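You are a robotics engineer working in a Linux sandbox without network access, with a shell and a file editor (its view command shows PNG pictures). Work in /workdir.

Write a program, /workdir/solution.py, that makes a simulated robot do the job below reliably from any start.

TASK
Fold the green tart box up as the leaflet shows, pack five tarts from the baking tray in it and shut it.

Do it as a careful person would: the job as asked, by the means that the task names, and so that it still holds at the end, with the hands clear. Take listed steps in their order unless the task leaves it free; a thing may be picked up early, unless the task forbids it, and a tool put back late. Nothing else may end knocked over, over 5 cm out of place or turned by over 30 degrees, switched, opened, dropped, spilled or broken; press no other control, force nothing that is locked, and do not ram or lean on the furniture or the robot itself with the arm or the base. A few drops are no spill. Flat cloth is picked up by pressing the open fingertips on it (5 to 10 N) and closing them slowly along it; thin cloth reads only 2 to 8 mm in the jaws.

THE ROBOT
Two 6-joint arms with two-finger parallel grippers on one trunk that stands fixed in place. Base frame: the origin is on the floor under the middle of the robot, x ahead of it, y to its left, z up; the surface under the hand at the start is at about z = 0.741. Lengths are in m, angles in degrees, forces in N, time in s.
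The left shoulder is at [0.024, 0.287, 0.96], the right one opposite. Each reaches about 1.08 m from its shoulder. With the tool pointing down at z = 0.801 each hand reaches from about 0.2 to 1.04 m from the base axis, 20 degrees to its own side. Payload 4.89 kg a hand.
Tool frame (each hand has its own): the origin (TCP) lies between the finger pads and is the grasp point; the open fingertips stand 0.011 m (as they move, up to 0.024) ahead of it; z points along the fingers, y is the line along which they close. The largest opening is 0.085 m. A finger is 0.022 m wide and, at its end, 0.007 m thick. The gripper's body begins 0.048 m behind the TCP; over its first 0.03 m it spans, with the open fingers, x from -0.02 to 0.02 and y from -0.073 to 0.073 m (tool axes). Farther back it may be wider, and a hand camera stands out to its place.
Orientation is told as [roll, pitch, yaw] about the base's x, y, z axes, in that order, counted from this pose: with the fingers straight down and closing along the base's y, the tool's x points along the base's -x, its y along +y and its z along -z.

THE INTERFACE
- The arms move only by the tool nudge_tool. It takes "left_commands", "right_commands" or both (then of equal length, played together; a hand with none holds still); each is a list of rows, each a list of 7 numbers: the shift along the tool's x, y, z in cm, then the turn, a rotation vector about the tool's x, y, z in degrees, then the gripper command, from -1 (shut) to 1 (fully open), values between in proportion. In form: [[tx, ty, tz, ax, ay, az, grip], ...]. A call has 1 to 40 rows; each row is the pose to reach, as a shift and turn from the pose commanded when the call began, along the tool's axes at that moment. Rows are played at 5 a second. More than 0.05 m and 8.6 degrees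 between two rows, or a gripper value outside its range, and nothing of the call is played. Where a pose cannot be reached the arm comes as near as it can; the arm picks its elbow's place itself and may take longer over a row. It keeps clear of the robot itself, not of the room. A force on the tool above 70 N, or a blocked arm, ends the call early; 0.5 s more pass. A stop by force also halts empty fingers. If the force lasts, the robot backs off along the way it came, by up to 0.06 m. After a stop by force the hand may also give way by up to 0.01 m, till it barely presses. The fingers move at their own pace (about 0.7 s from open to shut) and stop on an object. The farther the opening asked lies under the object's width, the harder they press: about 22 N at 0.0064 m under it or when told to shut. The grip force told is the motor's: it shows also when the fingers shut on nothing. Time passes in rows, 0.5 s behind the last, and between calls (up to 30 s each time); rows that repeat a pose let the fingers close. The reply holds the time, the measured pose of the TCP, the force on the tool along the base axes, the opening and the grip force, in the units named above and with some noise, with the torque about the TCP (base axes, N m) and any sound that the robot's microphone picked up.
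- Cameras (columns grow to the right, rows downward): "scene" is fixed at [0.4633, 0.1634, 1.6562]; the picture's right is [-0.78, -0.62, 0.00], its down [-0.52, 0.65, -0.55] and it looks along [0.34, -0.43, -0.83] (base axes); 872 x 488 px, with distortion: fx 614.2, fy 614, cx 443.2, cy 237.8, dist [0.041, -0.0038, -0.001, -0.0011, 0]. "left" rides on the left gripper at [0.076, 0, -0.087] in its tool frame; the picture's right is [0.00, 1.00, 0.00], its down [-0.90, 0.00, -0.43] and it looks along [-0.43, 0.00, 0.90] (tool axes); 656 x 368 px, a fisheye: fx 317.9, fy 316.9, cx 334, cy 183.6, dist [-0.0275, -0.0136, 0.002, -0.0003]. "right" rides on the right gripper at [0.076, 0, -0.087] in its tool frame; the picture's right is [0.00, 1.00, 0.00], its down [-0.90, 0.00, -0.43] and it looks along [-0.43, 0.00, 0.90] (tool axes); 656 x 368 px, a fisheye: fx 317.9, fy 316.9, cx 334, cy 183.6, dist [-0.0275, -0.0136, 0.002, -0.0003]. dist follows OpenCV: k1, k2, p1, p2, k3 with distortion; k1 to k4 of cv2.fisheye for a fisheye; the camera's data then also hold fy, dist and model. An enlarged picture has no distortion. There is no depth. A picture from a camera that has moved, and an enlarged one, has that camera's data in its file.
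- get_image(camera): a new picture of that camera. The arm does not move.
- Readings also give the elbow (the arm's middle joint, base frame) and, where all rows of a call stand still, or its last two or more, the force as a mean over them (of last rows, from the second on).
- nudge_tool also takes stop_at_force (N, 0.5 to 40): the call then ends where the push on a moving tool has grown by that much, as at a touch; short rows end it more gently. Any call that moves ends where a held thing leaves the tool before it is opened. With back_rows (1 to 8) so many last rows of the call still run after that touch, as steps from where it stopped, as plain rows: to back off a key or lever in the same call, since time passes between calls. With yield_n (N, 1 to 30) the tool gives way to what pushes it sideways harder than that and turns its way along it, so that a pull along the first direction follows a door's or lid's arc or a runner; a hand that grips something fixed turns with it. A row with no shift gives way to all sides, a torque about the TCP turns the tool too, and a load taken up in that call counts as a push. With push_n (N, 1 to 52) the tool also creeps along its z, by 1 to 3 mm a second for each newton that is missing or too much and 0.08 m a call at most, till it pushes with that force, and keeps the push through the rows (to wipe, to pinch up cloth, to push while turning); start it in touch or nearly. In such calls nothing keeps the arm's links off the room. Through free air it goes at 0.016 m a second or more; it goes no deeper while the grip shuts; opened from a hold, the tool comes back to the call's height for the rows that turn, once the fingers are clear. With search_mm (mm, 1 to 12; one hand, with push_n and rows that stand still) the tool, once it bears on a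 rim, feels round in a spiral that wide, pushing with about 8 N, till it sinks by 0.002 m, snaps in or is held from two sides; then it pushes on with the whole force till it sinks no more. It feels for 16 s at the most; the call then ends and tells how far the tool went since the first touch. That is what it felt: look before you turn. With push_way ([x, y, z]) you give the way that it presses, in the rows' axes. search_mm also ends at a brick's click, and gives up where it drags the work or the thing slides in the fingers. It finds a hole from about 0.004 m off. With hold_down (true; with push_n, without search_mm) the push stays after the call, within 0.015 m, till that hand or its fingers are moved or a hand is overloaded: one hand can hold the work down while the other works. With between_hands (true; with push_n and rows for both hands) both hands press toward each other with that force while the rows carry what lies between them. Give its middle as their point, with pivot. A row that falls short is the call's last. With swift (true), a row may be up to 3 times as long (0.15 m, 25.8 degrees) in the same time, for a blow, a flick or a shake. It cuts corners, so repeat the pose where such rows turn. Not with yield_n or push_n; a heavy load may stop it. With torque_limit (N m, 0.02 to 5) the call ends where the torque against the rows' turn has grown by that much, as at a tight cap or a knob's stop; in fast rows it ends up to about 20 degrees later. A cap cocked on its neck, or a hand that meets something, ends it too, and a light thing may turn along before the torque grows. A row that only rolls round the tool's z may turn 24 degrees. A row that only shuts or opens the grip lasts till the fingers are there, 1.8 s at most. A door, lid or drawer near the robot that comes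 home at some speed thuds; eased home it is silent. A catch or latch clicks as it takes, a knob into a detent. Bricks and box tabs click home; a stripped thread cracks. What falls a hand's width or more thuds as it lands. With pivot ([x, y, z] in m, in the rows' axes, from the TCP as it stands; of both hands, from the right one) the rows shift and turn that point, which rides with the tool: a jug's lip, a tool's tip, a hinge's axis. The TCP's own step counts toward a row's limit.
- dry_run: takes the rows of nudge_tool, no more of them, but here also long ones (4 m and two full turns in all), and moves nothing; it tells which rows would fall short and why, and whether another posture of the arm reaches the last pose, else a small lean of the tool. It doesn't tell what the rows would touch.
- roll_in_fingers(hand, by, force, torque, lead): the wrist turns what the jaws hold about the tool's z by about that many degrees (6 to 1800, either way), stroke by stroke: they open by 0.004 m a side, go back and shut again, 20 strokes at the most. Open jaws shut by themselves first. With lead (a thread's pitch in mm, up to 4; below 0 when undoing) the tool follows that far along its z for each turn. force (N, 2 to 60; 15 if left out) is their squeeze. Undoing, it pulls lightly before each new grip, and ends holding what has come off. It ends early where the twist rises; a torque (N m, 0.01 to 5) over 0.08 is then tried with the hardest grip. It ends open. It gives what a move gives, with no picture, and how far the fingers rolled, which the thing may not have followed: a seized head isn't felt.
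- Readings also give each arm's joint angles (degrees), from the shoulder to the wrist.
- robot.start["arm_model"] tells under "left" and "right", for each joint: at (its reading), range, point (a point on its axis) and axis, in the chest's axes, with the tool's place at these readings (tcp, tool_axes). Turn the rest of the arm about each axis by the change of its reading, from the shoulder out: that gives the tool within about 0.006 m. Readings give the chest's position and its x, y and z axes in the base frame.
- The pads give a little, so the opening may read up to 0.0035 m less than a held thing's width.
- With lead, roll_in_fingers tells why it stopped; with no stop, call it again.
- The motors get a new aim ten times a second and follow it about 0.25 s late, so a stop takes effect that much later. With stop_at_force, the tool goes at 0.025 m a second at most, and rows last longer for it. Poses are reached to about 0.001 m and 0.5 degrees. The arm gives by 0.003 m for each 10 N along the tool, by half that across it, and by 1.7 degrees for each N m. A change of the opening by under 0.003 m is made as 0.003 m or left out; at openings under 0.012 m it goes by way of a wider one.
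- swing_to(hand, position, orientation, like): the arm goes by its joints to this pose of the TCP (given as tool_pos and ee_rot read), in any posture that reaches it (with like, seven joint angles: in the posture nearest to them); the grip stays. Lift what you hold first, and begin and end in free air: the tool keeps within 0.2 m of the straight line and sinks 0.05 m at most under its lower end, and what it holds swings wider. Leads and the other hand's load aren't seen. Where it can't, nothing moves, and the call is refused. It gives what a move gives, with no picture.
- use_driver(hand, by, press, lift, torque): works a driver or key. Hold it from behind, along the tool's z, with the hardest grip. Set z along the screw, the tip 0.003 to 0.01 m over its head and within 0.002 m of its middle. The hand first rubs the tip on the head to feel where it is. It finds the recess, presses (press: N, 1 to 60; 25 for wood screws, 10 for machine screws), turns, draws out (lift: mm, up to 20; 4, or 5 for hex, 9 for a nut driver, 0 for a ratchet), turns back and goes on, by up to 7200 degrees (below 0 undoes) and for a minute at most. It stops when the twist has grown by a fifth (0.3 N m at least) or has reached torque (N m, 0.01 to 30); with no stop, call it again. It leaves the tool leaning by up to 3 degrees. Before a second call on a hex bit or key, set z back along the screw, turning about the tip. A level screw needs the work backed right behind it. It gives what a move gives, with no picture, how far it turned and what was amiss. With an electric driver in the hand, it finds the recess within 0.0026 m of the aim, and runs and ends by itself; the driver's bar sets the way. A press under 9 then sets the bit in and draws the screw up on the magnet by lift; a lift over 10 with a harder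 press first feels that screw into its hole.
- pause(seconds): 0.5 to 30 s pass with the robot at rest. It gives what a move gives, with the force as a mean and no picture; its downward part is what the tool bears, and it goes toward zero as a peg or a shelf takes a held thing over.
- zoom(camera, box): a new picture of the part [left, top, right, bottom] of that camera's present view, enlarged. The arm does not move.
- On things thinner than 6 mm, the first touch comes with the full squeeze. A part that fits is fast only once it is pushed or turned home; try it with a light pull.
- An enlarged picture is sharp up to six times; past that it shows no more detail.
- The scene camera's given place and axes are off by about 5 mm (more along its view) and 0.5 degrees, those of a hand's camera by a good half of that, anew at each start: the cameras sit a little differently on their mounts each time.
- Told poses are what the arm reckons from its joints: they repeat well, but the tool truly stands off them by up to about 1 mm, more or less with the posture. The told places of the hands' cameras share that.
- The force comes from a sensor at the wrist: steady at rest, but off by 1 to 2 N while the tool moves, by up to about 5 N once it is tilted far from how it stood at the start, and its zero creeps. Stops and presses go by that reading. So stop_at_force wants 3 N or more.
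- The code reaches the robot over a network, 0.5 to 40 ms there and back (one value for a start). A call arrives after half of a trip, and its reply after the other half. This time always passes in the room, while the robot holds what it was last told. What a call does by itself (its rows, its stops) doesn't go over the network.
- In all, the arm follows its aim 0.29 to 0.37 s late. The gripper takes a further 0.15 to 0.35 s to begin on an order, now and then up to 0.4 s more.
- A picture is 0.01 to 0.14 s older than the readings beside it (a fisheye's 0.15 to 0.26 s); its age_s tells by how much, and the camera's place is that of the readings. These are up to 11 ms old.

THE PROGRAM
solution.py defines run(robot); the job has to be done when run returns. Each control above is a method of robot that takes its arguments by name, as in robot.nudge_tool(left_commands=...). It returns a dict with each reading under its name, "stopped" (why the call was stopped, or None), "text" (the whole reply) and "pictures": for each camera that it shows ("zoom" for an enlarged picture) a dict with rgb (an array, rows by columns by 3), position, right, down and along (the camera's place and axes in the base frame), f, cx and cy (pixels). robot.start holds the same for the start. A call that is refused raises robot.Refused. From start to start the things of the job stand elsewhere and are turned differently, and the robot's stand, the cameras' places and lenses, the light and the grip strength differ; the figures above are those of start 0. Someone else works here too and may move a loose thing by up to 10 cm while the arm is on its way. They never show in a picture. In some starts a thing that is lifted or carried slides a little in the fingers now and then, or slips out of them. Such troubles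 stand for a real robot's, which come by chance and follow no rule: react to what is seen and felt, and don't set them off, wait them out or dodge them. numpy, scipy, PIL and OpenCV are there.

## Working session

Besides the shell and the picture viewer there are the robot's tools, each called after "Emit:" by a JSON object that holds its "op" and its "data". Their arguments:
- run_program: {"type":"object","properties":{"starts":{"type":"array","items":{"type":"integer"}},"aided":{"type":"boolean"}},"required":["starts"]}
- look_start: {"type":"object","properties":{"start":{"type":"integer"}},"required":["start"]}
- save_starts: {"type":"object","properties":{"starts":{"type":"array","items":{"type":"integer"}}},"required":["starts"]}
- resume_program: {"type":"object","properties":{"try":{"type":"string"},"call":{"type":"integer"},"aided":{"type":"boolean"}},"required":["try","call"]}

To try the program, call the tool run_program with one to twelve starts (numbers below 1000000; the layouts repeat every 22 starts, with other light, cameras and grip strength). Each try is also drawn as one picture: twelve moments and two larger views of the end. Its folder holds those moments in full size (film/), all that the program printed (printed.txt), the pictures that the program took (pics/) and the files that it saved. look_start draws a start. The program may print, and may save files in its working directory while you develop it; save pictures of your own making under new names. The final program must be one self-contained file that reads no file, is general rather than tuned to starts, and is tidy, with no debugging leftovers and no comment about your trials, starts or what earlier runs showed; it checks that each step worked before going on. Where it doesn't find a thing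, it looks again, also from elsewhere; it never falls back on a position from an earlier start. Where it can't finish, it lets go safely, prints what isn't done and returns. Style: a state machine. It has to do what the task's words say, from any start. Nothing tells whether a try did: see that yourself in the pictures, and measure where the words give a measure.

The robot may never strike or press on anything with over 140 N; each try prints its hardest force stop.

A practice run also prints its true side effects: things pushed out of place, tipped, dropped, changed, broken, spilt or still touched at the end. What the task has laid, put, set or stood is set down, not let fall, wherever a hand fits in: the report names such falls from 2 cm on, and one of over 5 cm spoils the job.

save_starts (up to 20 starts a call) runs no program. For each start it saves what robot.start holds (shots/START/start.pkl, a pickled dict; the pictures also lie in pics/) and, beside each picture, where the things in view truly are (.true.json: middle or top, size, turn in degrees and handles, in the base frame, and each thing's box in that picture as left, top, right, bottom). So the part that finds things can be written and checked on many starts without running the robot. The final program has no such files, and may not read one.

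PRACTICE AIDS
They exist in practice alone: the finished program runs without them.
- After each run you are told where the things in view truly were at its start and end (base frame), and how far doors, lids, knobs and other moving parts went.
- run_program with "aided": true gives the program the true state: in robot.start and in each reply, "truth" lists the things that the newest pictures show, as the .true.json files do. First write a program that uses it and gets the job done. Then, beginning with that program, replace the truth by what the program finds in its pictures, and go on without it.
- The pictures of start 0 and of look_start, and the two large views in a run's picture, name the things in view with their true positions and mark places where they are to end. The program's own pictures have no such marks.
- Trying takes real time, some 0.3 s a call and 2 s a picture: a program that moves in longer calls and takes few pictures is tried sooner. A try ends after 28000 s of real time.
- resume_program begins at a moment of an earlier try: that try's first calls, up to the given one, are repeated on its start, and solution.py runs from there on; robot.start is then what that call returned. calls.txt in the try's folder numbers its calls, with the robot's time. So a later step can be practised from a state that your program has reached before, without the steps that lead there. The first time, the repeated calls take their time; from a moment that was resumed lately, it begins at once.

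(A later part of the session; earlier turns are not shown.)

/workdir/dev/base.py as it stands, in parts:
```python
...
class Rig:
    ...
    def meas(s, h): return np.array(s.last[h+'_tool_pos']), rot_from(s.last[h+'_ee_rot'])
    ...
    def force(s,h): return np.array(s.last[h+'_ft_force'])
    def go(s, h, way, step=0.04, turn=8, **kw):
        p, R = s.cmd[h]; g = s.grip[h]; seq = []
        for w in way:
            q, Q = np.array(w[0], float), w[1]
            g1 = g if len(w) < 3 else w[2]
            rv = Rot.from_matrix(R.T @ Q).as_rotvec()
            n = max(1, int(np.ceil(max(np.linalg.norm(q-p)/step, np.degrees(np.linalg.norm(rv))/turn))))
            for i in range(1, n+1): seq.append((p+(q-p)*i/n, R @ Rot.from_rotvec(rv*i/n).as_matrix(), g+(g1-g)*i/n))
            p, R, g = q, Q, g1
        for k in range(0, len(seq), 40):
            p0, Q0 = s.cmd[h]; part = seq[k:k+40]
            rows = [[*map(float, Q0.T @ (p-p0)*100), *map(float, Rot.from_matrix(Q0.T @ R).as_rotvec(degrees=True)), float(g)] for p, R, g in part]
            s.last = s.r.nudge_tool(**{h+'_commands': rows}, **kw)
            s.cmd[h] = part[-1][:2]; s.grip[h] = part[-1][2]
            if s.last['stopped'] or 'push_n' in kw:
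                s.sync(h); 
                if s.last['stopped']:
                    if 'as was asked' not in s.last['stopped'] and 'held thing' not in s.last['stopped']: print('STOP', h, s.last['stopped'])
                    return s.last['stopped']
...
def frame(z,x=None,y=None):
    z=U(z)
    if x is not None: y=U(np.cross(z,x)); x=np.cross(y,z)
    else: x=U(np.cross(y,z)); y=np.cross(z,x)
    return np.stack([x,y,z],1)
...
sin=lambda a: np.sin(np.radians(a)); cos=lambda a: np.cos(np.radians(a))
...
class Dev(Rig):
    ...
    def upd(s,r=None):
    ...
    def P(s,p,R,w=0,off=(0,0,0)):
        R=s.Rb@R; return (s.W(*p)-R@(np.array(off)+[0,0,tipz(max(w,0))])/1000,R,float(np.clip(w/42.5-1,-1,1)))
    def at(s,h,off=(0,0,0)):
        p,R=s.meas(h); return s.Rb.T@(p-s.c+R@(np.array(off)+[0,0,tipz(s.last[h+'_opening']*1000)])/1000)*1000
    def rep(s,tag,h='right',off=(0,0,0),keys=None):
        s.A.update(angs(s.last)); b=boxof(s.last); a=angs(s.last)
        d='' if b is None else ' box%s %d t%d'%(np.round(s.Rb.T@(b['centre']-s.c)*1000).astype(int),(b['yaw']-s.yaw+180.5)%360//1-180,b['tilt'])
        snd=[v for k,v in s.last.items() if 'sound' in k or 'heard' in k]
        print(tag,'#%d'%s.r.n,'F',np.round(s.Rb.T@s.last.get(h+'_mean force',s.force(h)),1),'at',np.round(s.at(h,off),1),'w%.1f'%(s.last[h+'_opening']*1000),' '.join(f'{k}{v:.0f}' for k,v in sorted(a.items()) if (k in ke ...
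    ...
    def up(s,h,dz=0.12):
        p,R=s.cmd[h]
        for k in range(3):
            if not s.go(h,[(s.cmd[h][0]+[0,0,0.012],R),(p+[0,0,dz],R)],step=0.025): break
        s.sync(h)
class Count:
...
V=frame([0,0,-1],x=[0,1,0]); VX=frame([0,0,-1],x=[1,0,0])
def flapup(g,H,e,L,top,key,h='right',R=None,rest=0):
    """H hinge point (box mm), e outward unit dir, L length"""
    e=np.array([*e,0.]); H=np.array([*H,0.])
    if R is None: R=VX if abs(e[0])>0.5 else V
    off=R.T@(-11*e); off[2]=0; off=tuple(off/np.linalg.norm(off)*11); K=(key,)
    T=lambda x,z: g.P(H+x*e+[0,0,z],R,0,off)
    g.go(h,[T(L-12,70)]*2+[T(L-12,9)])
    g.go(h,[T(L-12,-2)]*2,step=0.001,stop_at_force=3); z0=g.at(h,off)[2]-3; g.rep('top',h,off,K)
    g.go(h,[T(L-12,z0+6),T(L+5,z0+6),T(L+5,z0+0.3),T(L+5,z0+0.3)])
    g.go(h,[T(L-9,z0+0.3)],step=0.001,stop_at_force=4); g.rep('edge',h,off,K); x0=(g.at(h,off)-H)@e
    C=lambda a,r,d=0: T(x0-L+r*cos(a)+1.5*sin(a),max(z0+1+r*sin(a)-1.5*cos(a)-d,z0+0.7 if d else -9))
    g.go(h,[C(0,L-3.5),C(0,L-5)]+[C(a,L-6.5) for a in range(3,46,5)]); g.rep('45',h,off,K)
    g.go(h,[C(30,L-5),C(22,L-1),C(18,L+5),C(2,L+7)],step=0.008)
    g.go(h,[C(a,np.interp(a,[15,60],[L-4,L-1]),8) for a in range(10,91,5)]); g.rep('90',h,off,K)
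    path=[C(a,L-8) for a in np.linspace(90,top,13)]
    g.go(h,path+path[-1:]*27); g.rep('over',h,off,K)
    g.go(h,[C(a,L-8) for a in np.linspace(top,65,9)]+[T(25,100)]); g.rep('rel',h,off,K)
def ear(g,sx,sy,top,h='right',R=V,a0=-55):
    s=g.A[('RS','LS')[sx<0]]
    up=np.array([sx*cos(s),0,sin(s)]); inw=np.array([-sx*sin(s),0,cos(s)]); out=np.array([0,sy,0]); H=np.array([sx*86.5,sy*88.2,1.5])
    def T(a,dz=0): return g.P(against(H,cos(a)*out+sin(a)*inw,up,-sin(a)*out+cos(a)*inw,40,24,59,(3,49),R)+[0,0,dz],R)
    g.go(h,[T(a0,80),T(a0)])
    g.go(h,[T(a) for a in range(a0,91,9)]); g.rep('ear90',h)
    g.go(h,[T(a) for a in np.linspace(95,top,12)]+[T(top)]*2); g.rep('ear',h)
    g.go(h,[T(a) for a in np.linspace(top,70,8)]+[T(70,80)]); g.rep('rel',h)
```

```bash
cd /workdir && head -14 runs/027_start8/printed.txt | cut -c1-150
```

```text
drag #3 F [-3.  -3.1  9.2] at [-2.1 38.5  3.3] w86.0  box[-11 -14   0] -5 t0
top #10 F [ 0.4 -0.3  1.3] at [125.9  20.9   2.8] w0.0 RS-0 box[0 0 0] 0 t0
edge #12 F [-0.2 -0.8  0.6] at [139.9  20.   -0.1] w0.0 RS0 box[0 1 0] 0 t0
45 #13 F [-0.2 -0.2 -0.4] at [122.4  19.8  30. ] w0.0 RS0 box[-1  1  0] 0 t0
90 #15 F [ 0.3 -0.3  0.1] at [91.2 20.1 43. ] w0.0 RS1 box[-1  1  0] 0 t0
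over #16 F [0.2 0.1 0.5] at [48.8 19.9 15.8] w0.0 RS1 box[-1  1  0] 0 t0
rel #17 F [-0.1 -0.1 -0.1] at [112.3  20.1 100.1] w0.0 RS1 box[-1  1  0] 0 t0
top #25 F [ 0.2 -0.4  1.1] at [-125.    20.6    3.1] w0.0 LS-0 box[-1  0  0] 0 t0
edge #27 F [-0.1 -0.1 -0.1] at [-138.4   20.6    0.9] w0.0 LS0 box[-1  0  0] 0 t0
45 #28 F [ 0.  -0.2  0.2] at [-121.    19.    29.5] w0.0 LS1 box[0 0 0] 0 t0
90 #30 F [-0.3 -0.4  0.1] at [-88.9  19.5  42.6] w0.0 LS1 box[0 0 0] 0 t0
over #31 F [ 0.1  0.1 -0. ] at [-46.9  19.6  15.5] w0.0 LS1 box[0 0 0] 0 t0
rel #32 F [-0.1 -0.  -0.1] at [-110.7   19.6   99.2] w0.0 LS1 box[0 0 0] 0 t0
STOP right stopped in row 15 (right hand): the force on the tool passed its limit at 95 N (the readings are from after the stop); the commanded pose i
```

View /workdir/runs/027_start8/film.png

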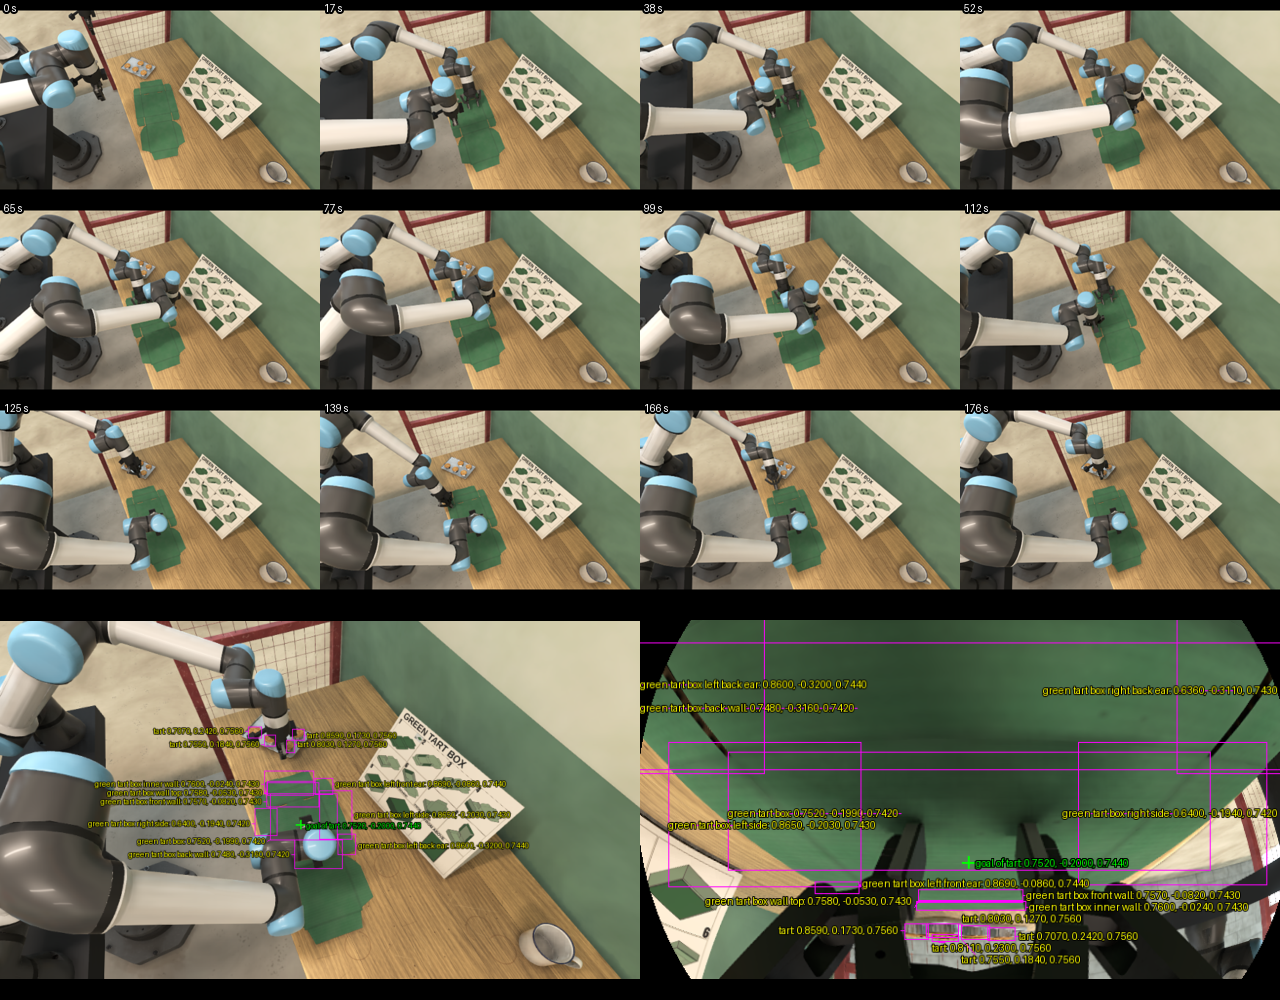

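```bash
cd /workdir && python3 - <<'EOF'
s=open('/workdir/dev/base.py').read()
i=s.index('def flapup('); j=s.index('def ear(')
s=s[:i]+'''def flapup(g,H,e,L,top,key,h='right',R=None,rest=0):
    """H hinge point (box mm), e outward unit dir, L length"""
    e=np.array([*e,0.]); H=np.array([*H,0.])
    if R is None: R=V if abs(e[0])>0.5 else VX
    off=R.T@(-e); off[2]=0; off=tuple(off/np.linalg.norm(off)*6.5); K=(key,)
    T=lambda x,z: g.P(H+x*e+[0,0,z],R,0,off)
    for att in range(3):
        g.go(h,[T(L+5,70)]*2+[T(L+5,7)])
        st=g.go(h,[T(L+5,-3)]*2,step=0.001,stop_at_force=3); z0=g.at(h,off)[2]; g.rep('table',h,off,K)
        if not st: z0=(-1.5,1.3,0)[att]
        g.go(h,[T(L+4,z0+0.3)]*2)
        g.go(h,[T(L-9,z0)],step=0.001,stop_at_force=4); g.rep('edge',h,off,K); x0=(g.at(h,off)-H)@e
        C=lambda a,r,dx=0,dz=0: T(x0-L+r*cos(a)+1.5*sin(a)+dx,max(z0+1+r*sin(a)-1.5*cos(a)+dz,z0+0.7 if dz else -9))
        g.go(h,[C(-1,L-3.5),C(-1,L-4.5)]+[C(a,L-min(6.5,4.5+a/5)) for a in range(3,46,5)]); g.rep('45',h,off,K)
        if np.linalg.norm(g.force(h))>4: break
    else: raise SystemExit
    g.go(h,[C(30,L-5),C(22,L-1),C(18,L+5),C(15,L+12),C(2,L+12)],step=0.008)
    g.go(h,[C(a,np.interp(a,[15,60],[L-4,L-1]),5.8,-14) for a in range(10,91,5)]); g.rep('90',h,off,K)
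    def O(a):
        k=np.interp(a,[120,145],[1,0]); return C(a,L-8,5.8*k,-6.5*k)
    path=[O(a) for a in np.linspace(90,top,13)]
    g.go(h,path+path[-1:]*27); g.rep('over',h,off,K)
    g.go(h,[O(a) for a in np.linspace(top,65,9)]+[T(30,100)]); g.rep('rel',h,off,K)
'''+s[j:]
s=s.replace("print('STOP', h, s.last['stopped'])","print('STOP', h, s.last['stopped']); raise RuntimeError('stop')").replace('raise SystemExit',"raise RuntimeError('no lift')")
open('/workdir/dev/base.py','w').write(s)
EOF
cat dev/base.py dev/e.py > solution.py
```

```text
(no output)
```

Emit:
{"op": "run_program", "data": {"starts": [8], "aided": true}}

```text
start 8: the program ran to its end; ended at 204 s after 75 calls; force stops 0; side effects: tart box is still touched; picture: runs/028_start8/film.png
truly, at the start (base frame, m): green tart box middle [0.799, -0.149, 0.742], turned 170.0 degrees; tart middle [0.803, 0.127, 0.756], turned 40.0 degrees; green tart box inside top [0.799, -0.151, 0.744], turned 170.0 degrees; tart middle [0.811, 0.23, 0.756], turned -170.0 degrees; tart middle [0.755, 0.184, 0.756], turned 140.0 degrees; tart middle [0.859, 0.173, 0.756], turned 90.0 degrees; tart middle [0.707, 0.242, 0.756], turned -120.0 degrees; green tart box right back ear middle [0.669, -0.246, 0.742], turned to 0.0 degrees (shut 90.0, open 0.0); green tart box right side middle [0.688, -0.131, 0.742], turned to 0.0 degrees (shut 90.0, open 0.0); green tart box right lid wing middle [0.66, -0.362, 0.742], turned to 0.0 degrees (shut 90.0, open 0.0); green tart box right front ear middle [0.708, -0.015, 0.742], turned to -0.0 degrees (shut 90.0, open 0.0); baking tray middle [0.783, 0.207, 0.746], turned 40.0 degrees; green tart box back wall middle [0.78, -0.265, 0.742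], turned to -0.0 degrees (shut 90.0, open 0.0); green tart box lid middle [0.761, -0.375, 0.742], turned to 0.0 degrees (shut 90.0, open 0.0); green tart box front wall middle [0.819, -0.034, 0.742], turned to -0.0 degrees (shut 90.0, open 0.0)
truly, at the end (base frame, m): green tart box middle [0.745, -0.201, 0.742], turned 178.0 degrees; tart middle [0.803, 0.127, 0.756], turned 40.0 degrees; green tart box inside top [0.745, -0.203, 0.744], turned 178.0 degrees; tart middle [0.811, 0.23, 0.756], turned -170.0 degrees; tart middle [0.755, 0.184, 0.756], turned 140.0 degrees; tart middle [0.859, 0.173, 0.756], turned 90.0 degrees; tart middle [0.707, 0.242, 0.756], turned -120.0 degrees; green tart box back wall middle [0.74, -0.318, 0.743], turned to 0.0 degrees (shut 90.0, open 0.0); green tart box right back ear middle [0.68, -0.291, 0.771], turned to 79.8 degrees (shut 90.0, open 0.0); green tart box inner wall middle [0.751, -0.048, 0.798], turned to 1.2 degrees (shut 90.0, open 0.0); green tart box left back ear middle [0.805, -0.298, 0.773], turned to 77.6 degrees (shut 90.0, open 0.0); green tart box right side middle [0.656, -0.197, 0.768], turned to 83.6 degrees (shut 90.0, open 0.0); green tart box left side middle [0.836, -0.205, 0.768], turned to 78.5 degrees (shut 90.0, open 0.0); green tart box wall top middle [0.75, -0.068, 0.779], turned to 1.2 degrees (shut 90.0, open 0.0); green tart box front wall middle [0.749, -0.09, 0.759], turned to 41.3 degrees (shut 90.0, open 0.0); green tart box right front ear middle [0.688, -0.105, 0.771], turned to 79.9 degrees (shut 90.0, open 0.0)
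truly, parts that move: green tart box right back ear turns from 90 (shut) to 0 (open) degrees: 0 at the start, -60.2 to 152.5 on the way, 79.8 at the end; green tart box right side turns from 90 (shut) to 0 (open) degrees: 0 at the start, 0 to 155.3 on the way, 83.6 at the end; green tart box right lid wing turns from 90 (shut) to 0 (open) degrees: 0 at the start, 0 to 0 on the way, 0 at the end; green tart box right front ear turns from 90 (shut) to 0 (open) degrees: -0 at the start, -60.3 to 152.3 on the way, 79.9 at the end; green tart box back wall turns from 90 (shut) to 0 (open) degrees: -0 at the start, -0 to 2.1 on the way, 0 at the end; green tart box lid turns from 90 (shut) to 0 (open) degrees: 0 at the start, 0 to 0 on the way, -0 at the end; green tart box front wall turns from 90 (shut) to 0 (open) degrees: -0 at the start, -0 to 88.8 on the way, 41.3 at the end; green tart box left side turns from 90 (shut) to 0 (open) degrees: 0 at the start, 0 to 151.4 on the way, 78.5 at the end
 0.1 -0.2  0.8] at [-141.3   21.7    0.2] w0.0 LS0 box[0 0 0] 0 t0
edge #32 F [-1.1 -0.3  0.5] at [-137.6   19.9    0.1] w0.0 LS0 box[0 0 0] 0 t0
45 #33 F [-10.4  -0.4   2.4] at [-123.4   20.4   33.5] w0.0 LS41 box[0 0 0] 0 t0
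90 #35 F [-3.6 -0.2  1.7] at [-94.7  20.2  38.6] w0.0 LS90 box[0 0 0] 0 t0
over #36 F [-9.7  0.4  9. ] at [-49.3  20.7  21.3] w0.0 LS151 box[0 0 0] 0 t0
rel #37 F [ 0.1 -0.2 -0.2] at [-116.    20.2  100.2] w0.0 LS87 box[0 0 0] 0 t0
ear90 #44 F [-0.6  1.  -0.2] at [-47.9 101.9  27.6] w0.0 LB88 LF-21 LS92 RF-31 RS84 box[0 0 0] 0 t0
ear #45 F [0.3 0.3 0.4] at [-55.7  59.4  27.3] w0.0 LB148 LF-21 LS82 RF-31 RS84 box[0 0 0] 0 t0
rel #46 F [-0.3 -0.2 -0.7] at [-54.6 115.9 107.2] w0.0 LB78 LF-21 LS80 RF-31 RS84 box[0 0 0] 0 t0
ear90 #48 F [0.2 0.9 0.3] at [ 49.7 102.2  29.5] w0.0 LB78 LF-21 RB87 RF-31 RS91 box[0 0 0] 0 t0
ear #49 F [-0.7  0.5  0.1] at [57.9 59.3 29.3] w0.0 LF-21 LS80 RB152 RF-31 RS82 box[0 0 0] 0 t0
rel #50 F [-0.2 -0.  -0.2] at [ 56.8 116.9 108.7] w0.0 LF-21 LS80 RB80 RF-31 RS81 box[0 0 0] 0 t0
ear90 #57 F [ 0.3 -0.3 -0.3] at [ -51.4 -102.3   32.3] w0.0 LB78 LF87 LS90 RB80 RS81 box[0 0 0] 0 t0
ear #58 F [ 0.1 -0.5 -0.3] at [-63.2 -56.6  30. ] w0.0 LB78 LF154 LS80 RB80 RS81 box[-1  0  0] 0 t0
rel #59 F [-0.2  0.2 -0.9] at [ -58.1 -115.8  110.2] w0.0 LB78 LF81 LS78 RB80 RS81 box[-1  0  0] 0 t0
ear90 #61 F [ 0.2 -0.5 -0.6] at [  50.6 -102.8   31.1] w0.0 LB78 LS78 RB80 RF86 RS88 box[-1  0  0] 0 t0
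ear #62 F [-0.7 -0.4 -0.2] at [ 58.6 -58.7  29.4] w0.0 LB78 LF81 LS78 RB80 RF152 RS81 box[-1  0  0] 0 t0
rel #63 F [-0.1  0.6 -0.6] at [  58.1 -114.3  109.5] w0.0 LB78 LS78 RB80 RF80 RS79 box[-1  1  0] 0 t0
L #65 F [ 0.7  0.9 -0.3] at [  44.9 -229.6  119.3] w0.0 LB78 LF81 LS78 RB80 RF80 RS79 box[-1  1  1] 0 t0
grip #66 F [ 1.  -0.   0.5] at [86.8 19.2 19.6] w2.8 LB78 LS78 RB80 RF80 RS90 box[1 1 1] 0 t0
lift #67 F [ 0.9 -0.3 -0.3] at [82.9 19.9 59.1] w2.8 LB78 LS78 RB80 RF80 RS79 box[-2  1 24] 0 t11
under #68 F [ 0.3 -0.3 -1.1] at [  44.4 -185.4   15.5] w0.0 FW1 LB78 LF81 RB80 RF80 RS79 box[-2  1 24] 0 t11
down #69 F [0.8 0.  0.6] at [89.4 19.4 29.3] w50.0 BW2 FW3 IW2 LB78 LF81 RB80 RF80 RS88 WT2 box[1 3 8] 0 t4
held #73 F [ 4.4 -0.5 18.4] at [-0.6 30.2  9.3] w41.2 FW10 IW4 LB78 LS78 RB80 RF80 RS88 WT5 box[0 1 0] 1 t0
fw #74 F [ 1.1 -2.3  0.4] at [ 45.6 -93.1  42.3] w0.0 FW89 IW1 LB78 LS78 RB80 RF89 RS84 WT1 box[0 1 0] 0 t0
rel #75 F [ 0.3  0.  -0.1] at [   0.8 -220.1   80.7] w0.0 FW41 IW1 LB78 LS78 RB80 RF80 RS84 WT1 box[0 1 0] 0 t0
```

```bash
cd /workdir && cp dev/e.py dev/e_upto_fw.py
head -12 runs/028_start8/printed.txt | cut -c1-120
cat > dev/e.py <<'EOF'
def run(robot):
    g=Dev(Count(robot,75),0.7418); K=('FW','WT','IW','RS','LS','RF','LF')
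    RN=frame([0,sin(25),-cos(25)],x=[0,-1,0])
    for sx in (-1,1):
        g.go('left',[g.P((0,-220,110),RN) if sx<0 else g.P((0,-50,110),RN),g.P((sx*120,-50,110),RN),g.P((sx*120,-50,35),RN),g.P((sx*92,-50,35),RN),g.P((sx*92,-50,35),RN)]); g.rep('nudge','left',keys=K)
        g.go('left',[g.P((sx*110,-50,35),RN)],step=0.004)
        g.go('left',[g.P((sx*110,-50,110),RN)]); g.rep('rel','left',keys=K)
    w=44; off=(0,-(w/2+6.5),0)
    def T(y,z): return g.P((0,y,z),VX,w,off)
    g.go('left',[T(-195,110),T(-195,80),T(-185,55)])
    g.go('left',[T(-150,62),T(-125,75),T(-105,85),T(-97,88)],step=0.006); g.rep('fw','left',off,K)
    for a in (15,30,45,60,75,90):
        g.go('left',[T(-91.5+36*sin(a)-1.5*cos(a),52.5+36*cos(a)+1.5*sin(a))],step=0.005); g.rep('wt%d'%a,'left',off,K)
    for z in (47,40,33,26,20):
        g.go('left',[T(-56-(54-z)*0.2,z)],step=0.004); g.rep('dn%d'%z,'left',off,K)
    for w,y in ((24,-87),(12,-88),(0,-88)):
        g.go('left',[g.P((0,y,20),VX,w)]*3,step=0.004); g.rep('w%d'%w,'left',(0,0,0),K)
    g.go('left',[g.P((0,-88,20),VX,44)]*3); g.up('left',0.1); g.rep('rel','left',off,K)
EOF
cat dev/base.py dev/e.py > solution.py
```

```text
drag #3 F [-3.  -3.3 11.1] at [-2.2 38.6  3.2] w86.0  box[-11 -14   0] -5 t0
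table #10 F [ 0.2 -0.4  1.6] at [142.5  19.8  -0.4] w0.0 RS0 box[-1  1  0] 0 t0
edge #12 F [ 0.4 -0.1  0.4] at [142.1  19.9  -0.2] w0.0 RS0 box[-1  1  0] 0 t0
45 #13 F [ 0.1 -0.1 -0.2] at [124.2  20.   30.2] w0.0 RS0 box[-1  1  0] 0 t0
table #15 F [ 0.9 -1.   1.7] at [142.3  20.5  -0.4] w0.0 RS0 box[-1  1  0] 0 t0
edge #17 F [-0.5  0.1  1.4] at [137.2  19.7  -0.2] w0.0 RS0 box[-1  1  0] 0 t0
45 #18 F [10.8  0.   1.6] at [125.1  19.9  28.5] w0.0 RS34 box[-1  1  0] 0 t0
90 #20 F [3.8 0.4 1.9] at [95.6 19.8 36.6] w0.0 RS86 box[-1  1  0] 0 t0
over #21 F [11.6 -0.3  8.6] at [49.2 20.  16.9] w0.0 RS155 box[-2  1  0] 0 t0
rel #22 F [-0.1 -0.3 -0.2] at [117.8  20.3  99.6] w0.0 RS90 box[-2  1  0] 0 t0
table #30 F [ 0.1 -0.2  0.8] at [-141.3   21.7    0.2] w0.0 LS0 box[0 0 0] 0 t0
edge #32 F [-1.1 -0.3  0.5] at [-137.6   19.9    0.1] w0.0 LS0 box[0 0 0] 0 t0
```

Emit:
{"op": "resume_program", "data": {"try": "028_start8", "call": 75, "aided": true}}

```text
start 8: the program ran to its end; ended at 245 s after 24 calls; force stops 0; side effects: tart box is still touched; picture: runs/029_start8/film.png
truly, at the start (base frame, m): green tart box middle [0.799, -0.149, 0.742], turned 170.0 degrees; tart middle [0.803, 0.127, 0.756], turned 40.0 degrees; green tart box inside top [0.799, -0.151, 0.744], turned 170.0 degrees; tart middle [0.811, 0.23, 0.756], turned -170.0 degrees; tart middle [0.755, 0.184, 0.756], turned 140.0 degrees; tart middle [0.859, 0.173, 0.756], turned 90.0 degrees; tart middle [0.707, 0.242, 0.756], turned -120.0 degrees; green tart box right back ear middle [0.669, -0.246, 0.742], turned to 0.0 degrees (shut 90.0, open 0.0); green tart box right side middle [0.688, -0.131, 0.742], turned to 0.0 degrees (shut 90.0, open 0.0); green tart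 box right lid wing middle [0.66, -0.362, 0.742], turned to 0.0 degrees (shut 90.0, open 0.0); green tart box right front ear middle [0.708, -0.015, 0.742], turned to -0.0 degrees (shut 90.0, open 0.0); baking tray middle [0.783, 0.207, 0.746], turned 40.0 degrees; green tart box back wall middle [0.78, -0.265, 0.742], turned to -0.0 degrees (shut 90.0, open 0.0); green tart box lid middle [0.761, -0.375, 0.742], turned to 0.0 degrees (shut 90.0, open 0.0); green tart box front wall middle [0.819, -0.034, 0.742], turned to -0.0 degrees (shut 90.0, open 0.0)
truly, at the end (base frame, m): green tart box middle [0.745, -0.201, 0.742], turned 178.0 degrees; tart middle [0.803, 0.127, 0.756], turned 40.0 degrees; green tart box inside top [0.745, -0.203, 0.744], turned 178.0 degrees; tart middle [0.811, 0.23, 0.756], turned -170.0 degrees; tart middle [0.755, 0.184, 0.756], turned 140.0 degrees; tart middle [0.859, 0.173, 0.756], turned 90.0 degrees; tart middle [0.707, 0.242, 0.756], turned -120.0 degrees; green tart box back wall middle [0.741, -0.318, 0.743], turned to 0.0 degrees (shut 90.0, open 0.0); green tart box right back ear middle [0.678, -0.292, 0.773], turned to 79.8 degrees (shut 90.0, open 0.0); green tart box left back ear middle [0.806, -0.298, 0.773], turned to 77.6 degrees (shut 90.0, open 0.0); green tart box right side middle [0.654, -0.197, 0.768], turned to 78.1 degrees (shut 90.0, open 0.0); green tart box left side middle [0.837, -0.204, 0.768], turned to 78.5 degrees (shut 90.0, open 0.0); green tart box inner wall middle [0.751, -0.046, 0.796], turned to 1.2 degrees (shut 90.0, open 0.0); green tart box wall top middle [0.751, -0.067, 0.777], turned to 1.2 degrees (shut 90.0, open 0.0); green tart box right front ear middle [0.685, -0.105, 0.773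], turned to 79.9 degrees (shut 90.0, open 0.0); green tart box front wall middle [0.75, -0.09, 0.759], turned to 39.7 degrees (shut 90.0, open 0.0)
truly, parts that move: green tart box right back ear turns from 90 (shut) to 0 (open) degrees: 0 at the start, -60.2 to 152.5 on the way, 79.8 at the end; green tart box right side turns from 90 (shut) to 0 (open) degrees: 0 at the start, 0 to 155.3 on the way, 78.1 at the end; green tart box right lid wing turns from 90 (shut) to 0 (open) degrees: 0 at the start, 0 to 0 on the way, 0 at the end; green tart box right front ear turns from 90 (shut) to 0 (open) degrees: -0 at the start, -60.3 to 152.3 on the way, 79.9 at the end; green tart box back wall turns from 90 (shut) to 0 (open) degrees: -0 at the start, -0 to 2.1 on the way, 0 at the end; green tart box lid turns from 90 (shut) to 0 (open) degrees: 0 at the start, 0 to 0 on the way, -0 at the end; green tart box front wall turns from 90 (shut) to 0 (open) degrees: -0 at the start, -0 to 88.8 on the way, 39.7 at the end; green tart box left side turns from 90 (shut) to 0 (open) degrees: 0 at the start, 0 to 151.4 on the way, 78.5 at the end
nudge #76 F [ 0.4  0.8 -0.5] at [-109.   -64.1  110.2] w0.0 FW41 IW1 LF81 LS78 RF80 RS84 box[0 0 0] 0 t0
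rel #78 F [ 0.4  0.4 -0.6] at [-109.1  -66.1  133.6] w0.0 FW41 IW1 LF81 LS78 RF80 RS84 box[0 0 0] 0 t0
nudge #79 F [1.3 1.3 1.4] at [ 91.6 -63.9  55.5] w0.0 FW40 IW1 LS78 RF84 RS88 WT1 box[0 0 0] 0 t0
rel #81 F [ 0.2  0.4 -0.9] at [110.4 -65.3 129.5] w0.0 FW40 IW1 LF81 LS78 RF80 RS78 box[0 0 0] 0 t0
fw #83 F [-0.3 -0.2 -0.3] at [   0.1 -112.6  109.3] w44.0 FW40 IW1 LS78 RF80 RS78 WT1 box[0 0 0] 0 t0
wt15 #84 F [-0.2 -0.3 -0.1] at [  0.1 -99.  109.3] w44.0 FW40 IW1 LS78 RF80 RS78 WT1 box[0 0 0] 0 t0
wt30 #85 F [-0.3 -0.3 -0.3] at [  0.2 -89.8 106. ] w44.0 FW40 IW1 LS78 RF80 RS78 WT1 box[0 0 0] 0 t0
wt45 #86 F [-0.4 -0.2  0.2] at [  0.5 -82.6 100.8] w44.0 FW40 IW1 LS78 RF80 RS78 WT1 box[0 0 0] 0 t0
wt60 #87 F [-0.2 -0.3  0.1] at [  0.1 -76.5  94.7] w44.0 FW40 IW1 LS78 RF80 RS78 WT1 box[0 0 0] 0 t0
wt75 #88 F [-0.7 -0.2  0. ] at [ -0.1 -72.3  85.6] w44.0 FW40 IW1 LF81 RF80 RS78 WT1 box[0 0 0] 0 t0
wt90 #89 F [-0.1 -0.2  0.3] at [ -0.2 -71.2  77. ] w44.0 FW40 IW1 LF81 RF80 RS78 WT1 box[0 0 0] 0 t0
dn47 #90 F [-0.3  0.3 -0.2] at [ -0.4 -71.9  69.7] w44.0 FW40 IW1 LF81 RF80 RS78 WT1 box[0 0 0] 0 t0
dn40 #91 F [-0.1 -0.1 -0.1] at [  0.1 -73.9  62.7] w44.0 FW40 IW1 LF81 RF80 RS78 WT1 box[0 0 0] 0 t0
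dn33 #92 F [-0.1 -0.   0.4] at [ -0.6 -75.3  55.2] w44.0 FW40 IW1 LF81 RF80 RS78 WT1 box[0 0 0] 0 t0
dn26 #93 F [-0.5 -0.2 -0.1] at [ -0.8 -76.9  48.2] w44.0 FW40 IW1 LF81 RF80 RS78 WT1 box[0 0 0] 0 t0
dn20 #94 F [-0.4 -0.1  0.2] at [ -1.2 -77.8  42.3] w44.0 FW40 IW1 LF81 RF80 RS78 WT1 box[0 0 0] 0 t0
w24 #95 F [-0.5 -0.3 -0.1] at [  -0.5 -102.    42.4] w23.9 FW40 IW1 LF81 RF80 RS78 WT1 box[0 0 0] 0 t0
w12 #96 F [-0.4 -0.1 -0.2] at [  -0.3 -103.1   42.5] w12.0 FW40 IW1 LF81 RF80 RS78 WT1 box[0 0 0] 0 t0
w0 #97 F [-0.5 -0.1 -0.1] at [  -0.8 -102.9   42.2] w0.0 FW40 IW1 LF81 RF80 RS78 WT1 box[0 0 0] 0 t0
rel #99 F [-0.2 -0.2 -0.3] at [  1.1 -75.  142.4] w44.0 FW40 IW1 LS78 RF80 RS78 WT1 box[0 0 0] 0 t0
```

```bash
cd /workdir && python3 - <<'EOF'
s=open('/workdir/dev/base.py').read()
s=s.replace("            if s.last['stopped'] or 'push_n' in kw:","            if not s.last['stopped'] and 'push_n' not in kw and np.linalg.norm(s.meas(h)[0]-s.cmd[h][0])>0.012: print('SHORT',s.last['text'][:300],'...',s.last['text'][-300:]); raise RuntimeError('short')\n            if s.last['stopped'] or 'push_n' in kw:")
open('/workdir/dev/base.py','w').write(s)
s=open('/workdir/dev/e.py').read()
s=s.replace("RN=frame([0,sin(25),-cos(25)],x=[0,-1,0])","RN=frame([-0.3,0.5,-1],x=[0,-1,0])").replace("sx*92,","sx*92-3,")
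open('/workdir/dev/e.py','w').write(s)
EOF
cat dev/base.py dev/e.py > solution.py
```

```text
(no output)
```

Emit:
{"op": "resume_program", "data": {"try": "028_start8", "call": 75, "aided": true}}

```text
start 8: the program ran to its end; ended at 252 s after 24 calls; force stops 0; side effects: tart box is still touched; picture: runs/030_start8/film.png
truly, at the start (base frame, m): green tart box middle [0.799, -0.149, 0.742], turned 170.0 degrees; tart middle [0.803, 0.127, 0.756], turned 40.0 degrees; green tart box inside top [0.799, -0.151, 0.744], turned 170.0 degrees; tart middle [0.811, 0.23, 0.756], turned -170.0 degrees; tart middle [0.755, 0.184, 0.756], turned 140.0 degrees; tart middle [0.859, 0.173, 0.756], turned 90.0 degrees; tart middle [0.707, 0.242, 0.756], turned -120.0 degrees; green tart box right back ear middle [0.669, -0.246, 0.742], turned to 0.0 degrees (shut 90.0, open 0.0); green tart box right side middle [0.688, -0.131, 0.742], turned to 0.0 degrees (shut 90.0, open 0.0); green tart box right lid wing middle [0.66, -0.362, 0.742], turned to 0.0 degrees (shut 90.0, open 0.0); green tart box right front ear middle [0.708, -0.015, 0.742], turned to -0.0 degrees (shut 90.0, open 0.0); baking tray middle [0.783, 0.207, 0.746], turned 40.0 degrees; green tart box back wall middle [0.78, -0.265, 0.742], turned to -0.0 degrees (shut 90.0, open 0.0); green tart box lid middle [0.761, -0.375, 0.742], turned to 0.0 degrees (shut 90.0, open 0.0); green tart box front wall middle [0.819, -0.034, 0.742], turned to -0.0 degrees (shut 90.0, open 0.0)
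truly, at the end (base frame, m): green tart box middle [0.749, -0.202, 0.742], turned 177.0 degrees; green tart box inside top [0.749, -0.203, 0.744], turned 177.0 degrees; tart middle [0.755, 0.184, 0.756], turned 140.0 degrees; tart middle [0.859, 0.173, 0.756], turned 90.0 degrees; tart middle [0.707, 0.242, 0.756], turned -120.0 degrees; green tart box inner wall middle [0.756, -0.087, 0.813], turned to 1.5 degrees (shut 90.0, open 0.0); green tart box right back ear middle [0.685, -0.291, 0.768], turned to 79.8 degrees (shut 90.0, open 0.0); green tart box back wall middle [0.742, -0.319, 0.742], turned to 0.0 degrees (shut 90.0, open 0.0); green tart box left back ear middle [0.803, -0.299, 0.769], turned to 77.5 degrees (shut 90.0, open 0.0); green tart box right side middle [0.663, -0.196, 0.768], turned to 89.2 degrees (shut 90.0, open 0.0); green tart box left side middle [0.837, -0.207, 0.768], turned to 87.9 degrees (shut 90.0, open 0.0); green tart box wall top middle [0.757, -0.079, 0.786], turned to 53.0 degrees (shut 90.0, open 0.0); green tart box front wall middle [0.756, -0.094, 0.763], turned to 51.4 degrees (shut 90.0, open 0.0); green tart box right front ear middle [0.697, -0.108, 0.768], turned to 86.7 degrees (shut 90.0, open 0.0); green tart box left front ear middle [0.813, -0.115, 0.769], turned to 85.6 degrees (shut 90.0, open 0.0); green tart box lid middle [0.736, -0.43, 0.742], turned to -0.0 degrees (shut 90.0, open 0.0)
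truly, parts that move: green tart box right back ear turns from 90 (shut) to 0 (open) degrees: 0 at the start, 0 to 79.8 on the way, 79.8 at the end; green tart box right side turns from 90 (shut) to 0 (open) degrees: 0 at the start, 0 to 92 on the way, 89.2 at the end; green tart box right lid wing turns from 90 (shut) to 0 (open) degrees: 0 at the start, 0 to 0 on the way, 0 at the end; green tart box right front ear turns from 90 (shut) to 0 (open) degrees: -0 at the start, -0 to 90.1 on the way, 86.7 at the end; green tart box back wall turns from 90 (shut) to 0 (open) degrees: -0 at the start, -0 to -0 on the way, 0 at the end; green tart box lid turns from 90 (shut) to 0 (open) degrees: 0 at the start, 0 to 0 on the way, -0 at the end; green tart box front wall turns from 90 (shut) to 0 (open) degrees: -0 at the start, -0 to 90.5 on the way, 51.4 at the end; green tart box inner wall turns from 90 (shut) to 0 (open) degrees: 1.2 at the start, 1.2 to 13 on the way, 1.5 at the end
nudge #76 F [-13.    0.4   3.3] at [-99.5 -50.6  39.1] w0.0 FW40 IW1 LF88 LS92 RF80 RS84 WT1 box[2 0 0] 1 t0
rel #78 F [ 0.1  0.2 -0.9] at [-110.5  -49.5  109.6] w0.0 FW40 IW1 LF84 LS88 RF80 RS84 WT1 box[2 0 0] 1 t0
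nudge #79 F [11.  -1.8  2.9] at [ 91.3 -49.5  34.9] w0.0 FW39 IW1 LF84 LS88 RF89 RS92 WT1 box[-4  1  0] -2 t0
rel #81 F [ 0.2  0.6 -0.9] at [109.1 -49.4 108.9] w0.0 FW39 IW1 LF84 LS88 RF86 RS90 WT1 box[-4  1  0] -2 t0
fw #83 F [-0.3 -1.6 -0.9] at [ -0.9 -97.1  86.9] w44.0 FW88 IW3 LF89 LS85 RF89 RS89 WT4 box[-4  1  0] -2 t0
wt15 #84 F [-1.  -2.7 -0.3] at [ -0.6 -83.9  86.9] w44.0 FW90 IW8 LF90 LS85 RF90 RS89 WT10 box[-4  1  0] -2 t0
wt30 #85 F [ 0.3 -3.2  0.7] at [ -1.  -74.7  84.7] w44.4 FW90 IW12 LF91 LS85 RF90 RS89 WT14 box[-4  1  0] -2 t0
wt45 #86 F [-0.1 -2.2  4. ] at [ -1.4 -66.8  80.7] w45.2 FW90 IW13 LF91 LS85 RF90 RS89 WT21 box[-4  1  0] -2 t0
wt60 #87 F [-0.6 -1.3  4.4] at [ -1.5 -60.3  74.2] w46.1 FW90 IW13 LF91 LS85 RF90 RS89 WT29 box[-4  1  0] -1 t0
wt75 #88 F [-1.1 -1.1  5.2] at [ -0.9 -56.2  65.5] w46.3 FW90 IW12 LF92 LS85 RF90 RS89 WT37 box[-4  1  0] -1 t0
wt90 #89 F [-0.6 -0.4  5.8] at [ -0.8 -54.3  57.1] w47.2 FW90 IW11 LF93 LS85 RF90 RS89 WT45 box[-4  1  0] -1 t0
dn47 #90 F [-0.2 -0.4  5.2] at [ -1.3 -55.8  50.4] w47.6 FW90 IW11 LF93 LS85 RF90 RS89 WT50 box[-4  1  0] -1 t0
dn40 #91 F [-0.6  0.9  6.8] at [ -1.2 -56.6  44.9] w48.4 FW90 IW10 LF93 LS85 RF90 RS89 WT53 box[-4  1  0] -1 t0
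dn33 #92 F [0.5 0.  5.7] at [ -1.4 -58.6  36.5] w49.1 FW82 IW10 LF89 LS85 RF89 RS89 WT70 box[-4  1  0] -1 t0
dn26 #93 F [-1.5  0.6  5.6] at [ -1.5 -59.5  30.4] w49.6 FW79 IW10 LF88 LS86 RF89 RS89 WT79 box[-4  1  0] -1 t0
dn20 #94 F [-0.3  1.6  5.8] at [ -1.5 -60.8  24.2] w50.0 FW76 IW10 LF88 LS88 RF88 RS89 WT88 box[-4  1  0] -1 t0
w24 #95 F [ 0.2 -0.6  6.5] at [ -1.5 -85.4  23.8] w34.9 FW86 IW7 LF89 LS89 RF89 RS89 WT91 box[-4  1  0] -1 t0
w12 #96 F [0.  1.2 6.6] at [ -1.4 -85.7  23.8] w34.9 FW86 IW7 LF89 LS89 RF89 RS89 WT91 box[-4  1  0] -1 t0
w0 #97 F [0.3 0.9 6.5] at [ -1.4 -85.9  23.8] w34.9 FW86 IW7 LF89 LS89 RF89 RS89 WT92 box[-4  1  0] -1 t0
rel #99 F [-0.6 -0.   0. ] at [ -0.3 -59.5 119.4] w44.8 FW51 IW2 LF86 LS88 RF87 RS89 WT53 box[-4  1  0] -1 t0
```

```bash
cd /workdir
cat > dev/e.py <<'EOF'
def run(robot):
    g=Dev(Count(robot,81),0.7418); K=('FW','WT','IW','RS','LS','RF','LF')
    w=0
    def T(y,z,t,c): return g.P((0,y,z),frame([0,sin(t),-cos(t)],x=[0,-1,0]),w,(-11*c,0,0))
    g.go('left',[T(-195,120,15,1),T(-195,80,15,1),T(-185,55,15,1)])
    g.go('left',[T(-150,62,15,1),T(-125,75,15,1),T(-105,85,15,1),T(-95,90,15,1)],step=0.006); g.rep('fw','left',(-11,0,0),K)
    for a in (30,60,90):
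        g.go('left',[T(-91.5+44*sin(b)-1.5*cos(b),52.5+44*cos(b)+1.5*sin(b),15-b/6,1) for b in (a-20,a-10,a)],step=0.005); g.rep('wt%d'%a,'left',(-11,0,0),K)
    for a,r in ((0,22),(15,28),(30,33),(45,35),(60,35),(70,35),(80,35),(85,35),(90,35),(95,35),(100,35)):
        g.go('left',[T(-84.7+r*cos(a)+1.5*sin(a),52.5-r*sin(a)+1.5*cos(a),-a/20,-1)]*2,step=0.004); g.rep('iw%d'%a,'left',(11,0,0),K)
    g.go('left',[T(-65,20,0,-1),T(-50,50,0,-1),T(-60,120,0,-1)],step=0.01); g.rep('rel','left',(11,0,0),K)
EOF
cat dev/base.py dev/e.py > solution.py
```

```text
(no output)
```

Emit:
{"op": "resume_program", "data": {"try": "030_start8", "call": 81, "aided": true}}

```text
start 8: the program ran to its end; ended at 248 s after 17 calls; force stops 0; side effects: tart box is still touched; picture: runs/031_start8/film.png
truly, at the start (base frame, m): green tart box middle [0.799, -0.149, 0.742], turned 170.0 degrees; tart middle [0.803, 0.127, 0.756], turned 40.0 degrees; green tart box inside top [0.799, -0.151, 0.744], turned 170.0 degrees; tart middle [0.811, 0.23, 0.756], turned -170.0 degrees; tart middle [0.755, 0.184, 0.756], turned 140.0 degrees; tart middle [0.859, 0.173, 0.756], turned 90.0 degrees; tart middle [0.707, 0.242, 0.756], turned -120.0 degrees; green tart box right back ear middle [0.669, -0.246, 0.742], turned to 0.0 degrees (shut 90.0, open 0.0); green tart box right side middle [0.688, -0.131, 0.742], turned to 0.0 degrees (shut 90.0, open 0.0); green tart box right lid wing middle [0.66, -0.362, 0.742], turned to 0.0 degrees (shut 90.0, open 0.0); green tart box right front ear middle [0.708, -0.015, 0.742], turned to -0.0 degrees (shut 90.0, open 0.0); baking tray middle [0.783, 0.207, 0.746], turned 40.0 degrees; green tart box back wall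 middle [0.78, -0.265, 0.742], turned to -0.0 degrees (shut 90.0, open 0.0); green tart box lid middle [0.761, -0.375, 0.742], turned to 0.0 degrees (shut 90.0, open 0.0); green tart box front wall middle [0.819, -0.034, 0.742], turned to -0.0 degrees (shut 90.0, open 0.0)
truly, at the end (base frame, m): green tart box middle [0.75, -0.194, 0.742], turned 177.0 degrees; green tart box inside top [0.749, -0.196, 0.744], turned 177.0 degrees; tart middle [0.755, 0.184, 0.756], turned 140.0 degrees; tart middle [0.859, 0.173, 0.756], turned 90.0 degrees; green tart box right back ear middle [0.686, -0.284, 0.768], turned to 79.7 degrees (shut 90.0, open 0.0); green tart box back wall middle [0.743, -0.311, 0.743], turned to 0.2 degrees (shut 90.0, open 0.0); green tart box left back ear middle [0.804, -0.292, 0.769], turned to 77.4 degrees (shut 90.0, open 0.0); green tart box right side middle [0.663, -0.189, 0.768], turned to 89.8 degrees (shut 90.0, open 0.0); green tart box inner wall middle [0.755, -0.094, 0.804], turned to 35.3 degrees (shut 90.0, open 0.0); green tart box left side middle [0.837, -0.199, 0.768], turned to 87.9 degrees (shut 90.0, open 0.0); green tart box wall top middle [0.756, -0.073, 0.786], turned to 56.4 degrees (shut 90.0, open 0.0); green tart box left front ear middle [0.813, -0.107, 0.769], turned to 85.7 degrees (shut 90.0, open 0.0); green tart box front wall middle [0.756, -0.087, 0.763], turned to 51.9 degrees (shut 90.0, open 0.0); green tart box right front ear middle [0.697, -0.102, 0.768], turned to 87.2 degrees (shut 90.0, open 0.0); green tart box lid middle [0.737, -0.423, 0.743], turned to -0.2 degrees (shut 90.0, open 0.0); green tart box right lid wing middle [0.635, -0.421, 0.743], turned to 0.0 degrees (shut 90.0, open 0.0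)
truly, parts that move: green tart box right back ear turns from 90 (shut) to 0 (open) degrees: 0 at the start, 0 to 79.8 on the way, 79.7 at the end; green tart box right side turns from 90 (shut) to 0 (open) degrees: 0 at the start, 0 to 92 on the way, 89.8 at the end; green tart box right lid wing turns from 90 (shut) to 0 (open) degrees: 0 at the start, 0 to 0 on the way, 0 at the end; green tart box right front ear turns from 90 (shut) to 0 (open) degrees: -0 at the start, -0 to 90.1 on the way, 87.2 at the end; green tart box back wall turns from 90 (shut) to 0 (open) degrees: -0 at the start, -0 to 0.2 on the way, 0.2 at the end; green tart box lid turns from 90 (shut) to 0 (open) degrees: 0 at the start, -0.2 to 0 on the way, -0.2 at the end; green tart box front wall turns from 90 (shut) to 0 (open) degrees: -0 at the start, -0 to 90.6 on the way, 51.9 at the end; green tart box inner wall turns from 90 (shut) to 0 (open) degrees: 1.2 at the start, 1.2 to 65.6 on the way, 35.3 at the end
fw #83 F [-0.1 -1.4 -0.8] at [ -0.2 -95.3  89.2] w0.0 FW86 IW2 LF89 LS86 RF89 RS89 WT3 box[0 0 0] -1 t0
wt30 #84 F [-0.5 -3.5  1. ] at [ -0.2 -71.4  91.3] w0.0 FW90 IW13 LF91 LS85 RF90 RS89 WT16 box[0 0 0] -1 t0
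wt60 #85 F [-1.4 -2.3  2.5] at [ -0.1 -54.2  77.1] w0.0 FW91 IW13 LF92 LS85 RF90 RS89 WT45 box[0 0 0] -1 t0
wt90 #86 F [-1.7  0.3  3.2] at [  0.  -46.3  54.9] w0.0 FW90 IW13 LF95 LS87 RF90 RS89 WT76 box[0 0 0] -1 t0
iw0 #87 F [-0.  -0.9  2.4] at [  0.1 -62.7  54. ] w0.0 FW90 IW10 LF96 LS88 RF90 RS89 WT78 box[0 0 0] -1 t0
iw15 #88 F [-0.5 -1.6  4.4] at [ -0.  -58.   47.7] w0.0 FW90 IW10 LF95 LS89 RF90 RS89 WT89 box[0 0 0] -1 t0
iw30 #89 F [-1.2 -0.7  5.1] at [ -0.1 -56.1  38.9] w0.0 FW90 IW16 LF93 LS90 RF90 RS90 WT98 box[0 0 0] 0 t0
iw45 #90 F [0.  1.1 5.6] at [  0.3 -58.5  30.7] w0.0 FW90 IW30 LF92 LS90 RF90 RS90 WT98 box[0 0 0] 0 t0
iw60 #91 F [-1.5  2.5  4.3] at [  0.  -64.6  23.9] w0.0 FW90 IW47 LF90 LS90 RF90 RS90 WT98 box[0 0 0] 0 t0
iw70 #92 F [-0.6  3.1  3.1] at [  0.1 -70.4  20.7] w0.0 FW90 IW58 LF90 LS90 RF90 RS90 WT98 box[0 0 0] 0 t0
iw80 #93 F [-2.6  9.9  5.4] at [  0.1 -72.8  20.6] w0.0 FW89 IW63 LF90 LS90 RF90 RS90 WT97 box[0 0 0] 0 t0
iw85 #94 F [-2.1 13.8  4.8] at [  0.5 -74.2  20.6] w0.0 FW89 IW63 LF90 LS90 RF90 RS90 WT96 box[ 1 -2  0] 0 t0
iw90 #95 F [-0.3 15.7  7.2] at [  1.1 -76.   20.9] w0.0 FW89 IW64 LF90 LS90 RF90 RS90 WT96 box[ 1 -3  0] 0 t0
iw95 #96 F [-0.1 19.   6.3] at [  1.2 -77.8  20.9] w0.0 FW89 IW64 LF90 LS90 RF90 RS90 WT96 box[ 1 -5  0] 0 t0
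iw100 #97 F [-1.1 19.1  7.4] at [  1.3 -81.1  21.6] w0.0 FW89 IW66 LF90 LS90 RF90 RS90 WT95 box[ 0 -8  0] 0 t0
rel #98 F [-0.6 -0.2 -0.1] at [  0.1 -60.2 119.4] w0.0 FW52 IW35 LF86 LS88 RF87 RS90 WT56 box[ 0 -8  0] 0 t0
```

```bash
cd /workdir
cat > dev/e.py <<'EOF'
def run(robot):
    g=Dev(Count(robot,92),0.7418); K=('FW','WT','IW','RS','LS')
    w=0
    g.go('right',[g.cmd['right']]*4,push_n=45,push_way=list(map(float,g.cmd['right'][1].T@[0,0,-1])),hold_down=True); g.rep('hold'); g.upd()
    def T(y,z,t,c=-1): return g.P((0,y,z),frame([0,sin(t),-cos(t)],x=[0,-1,0]),w,(-11*c,0,0))
    g.go('left',[T(-69,15,-8)]*2,step=0.004); g.rep('iw','left',(11,0,0),K)
    for y,z in ((-72,15),(-75,16),(-78,17),(-81,18.5),(-84,20),(-87,21),(-90,21),(-93,20),(-93,16),(-93,12)):
        g.go('left',[T(y,z,-8)]*2,step=0.004); g.rep('iw%d'%y,'left',(11,0,0),K)
        if 'click' in g.last['text']: print([l for l in g.last['text'].split('\n') if 'click' in l], g.last.keys())
    g.go('left',[T(-65,20,0),T(-50,50,0),T(-60,120,0)],step=0.01); g.rep('rel','left',(11,0,0),K)
EOF
cat dev/base.py dev/e.py > solution.py
```

```text
(no output)
```

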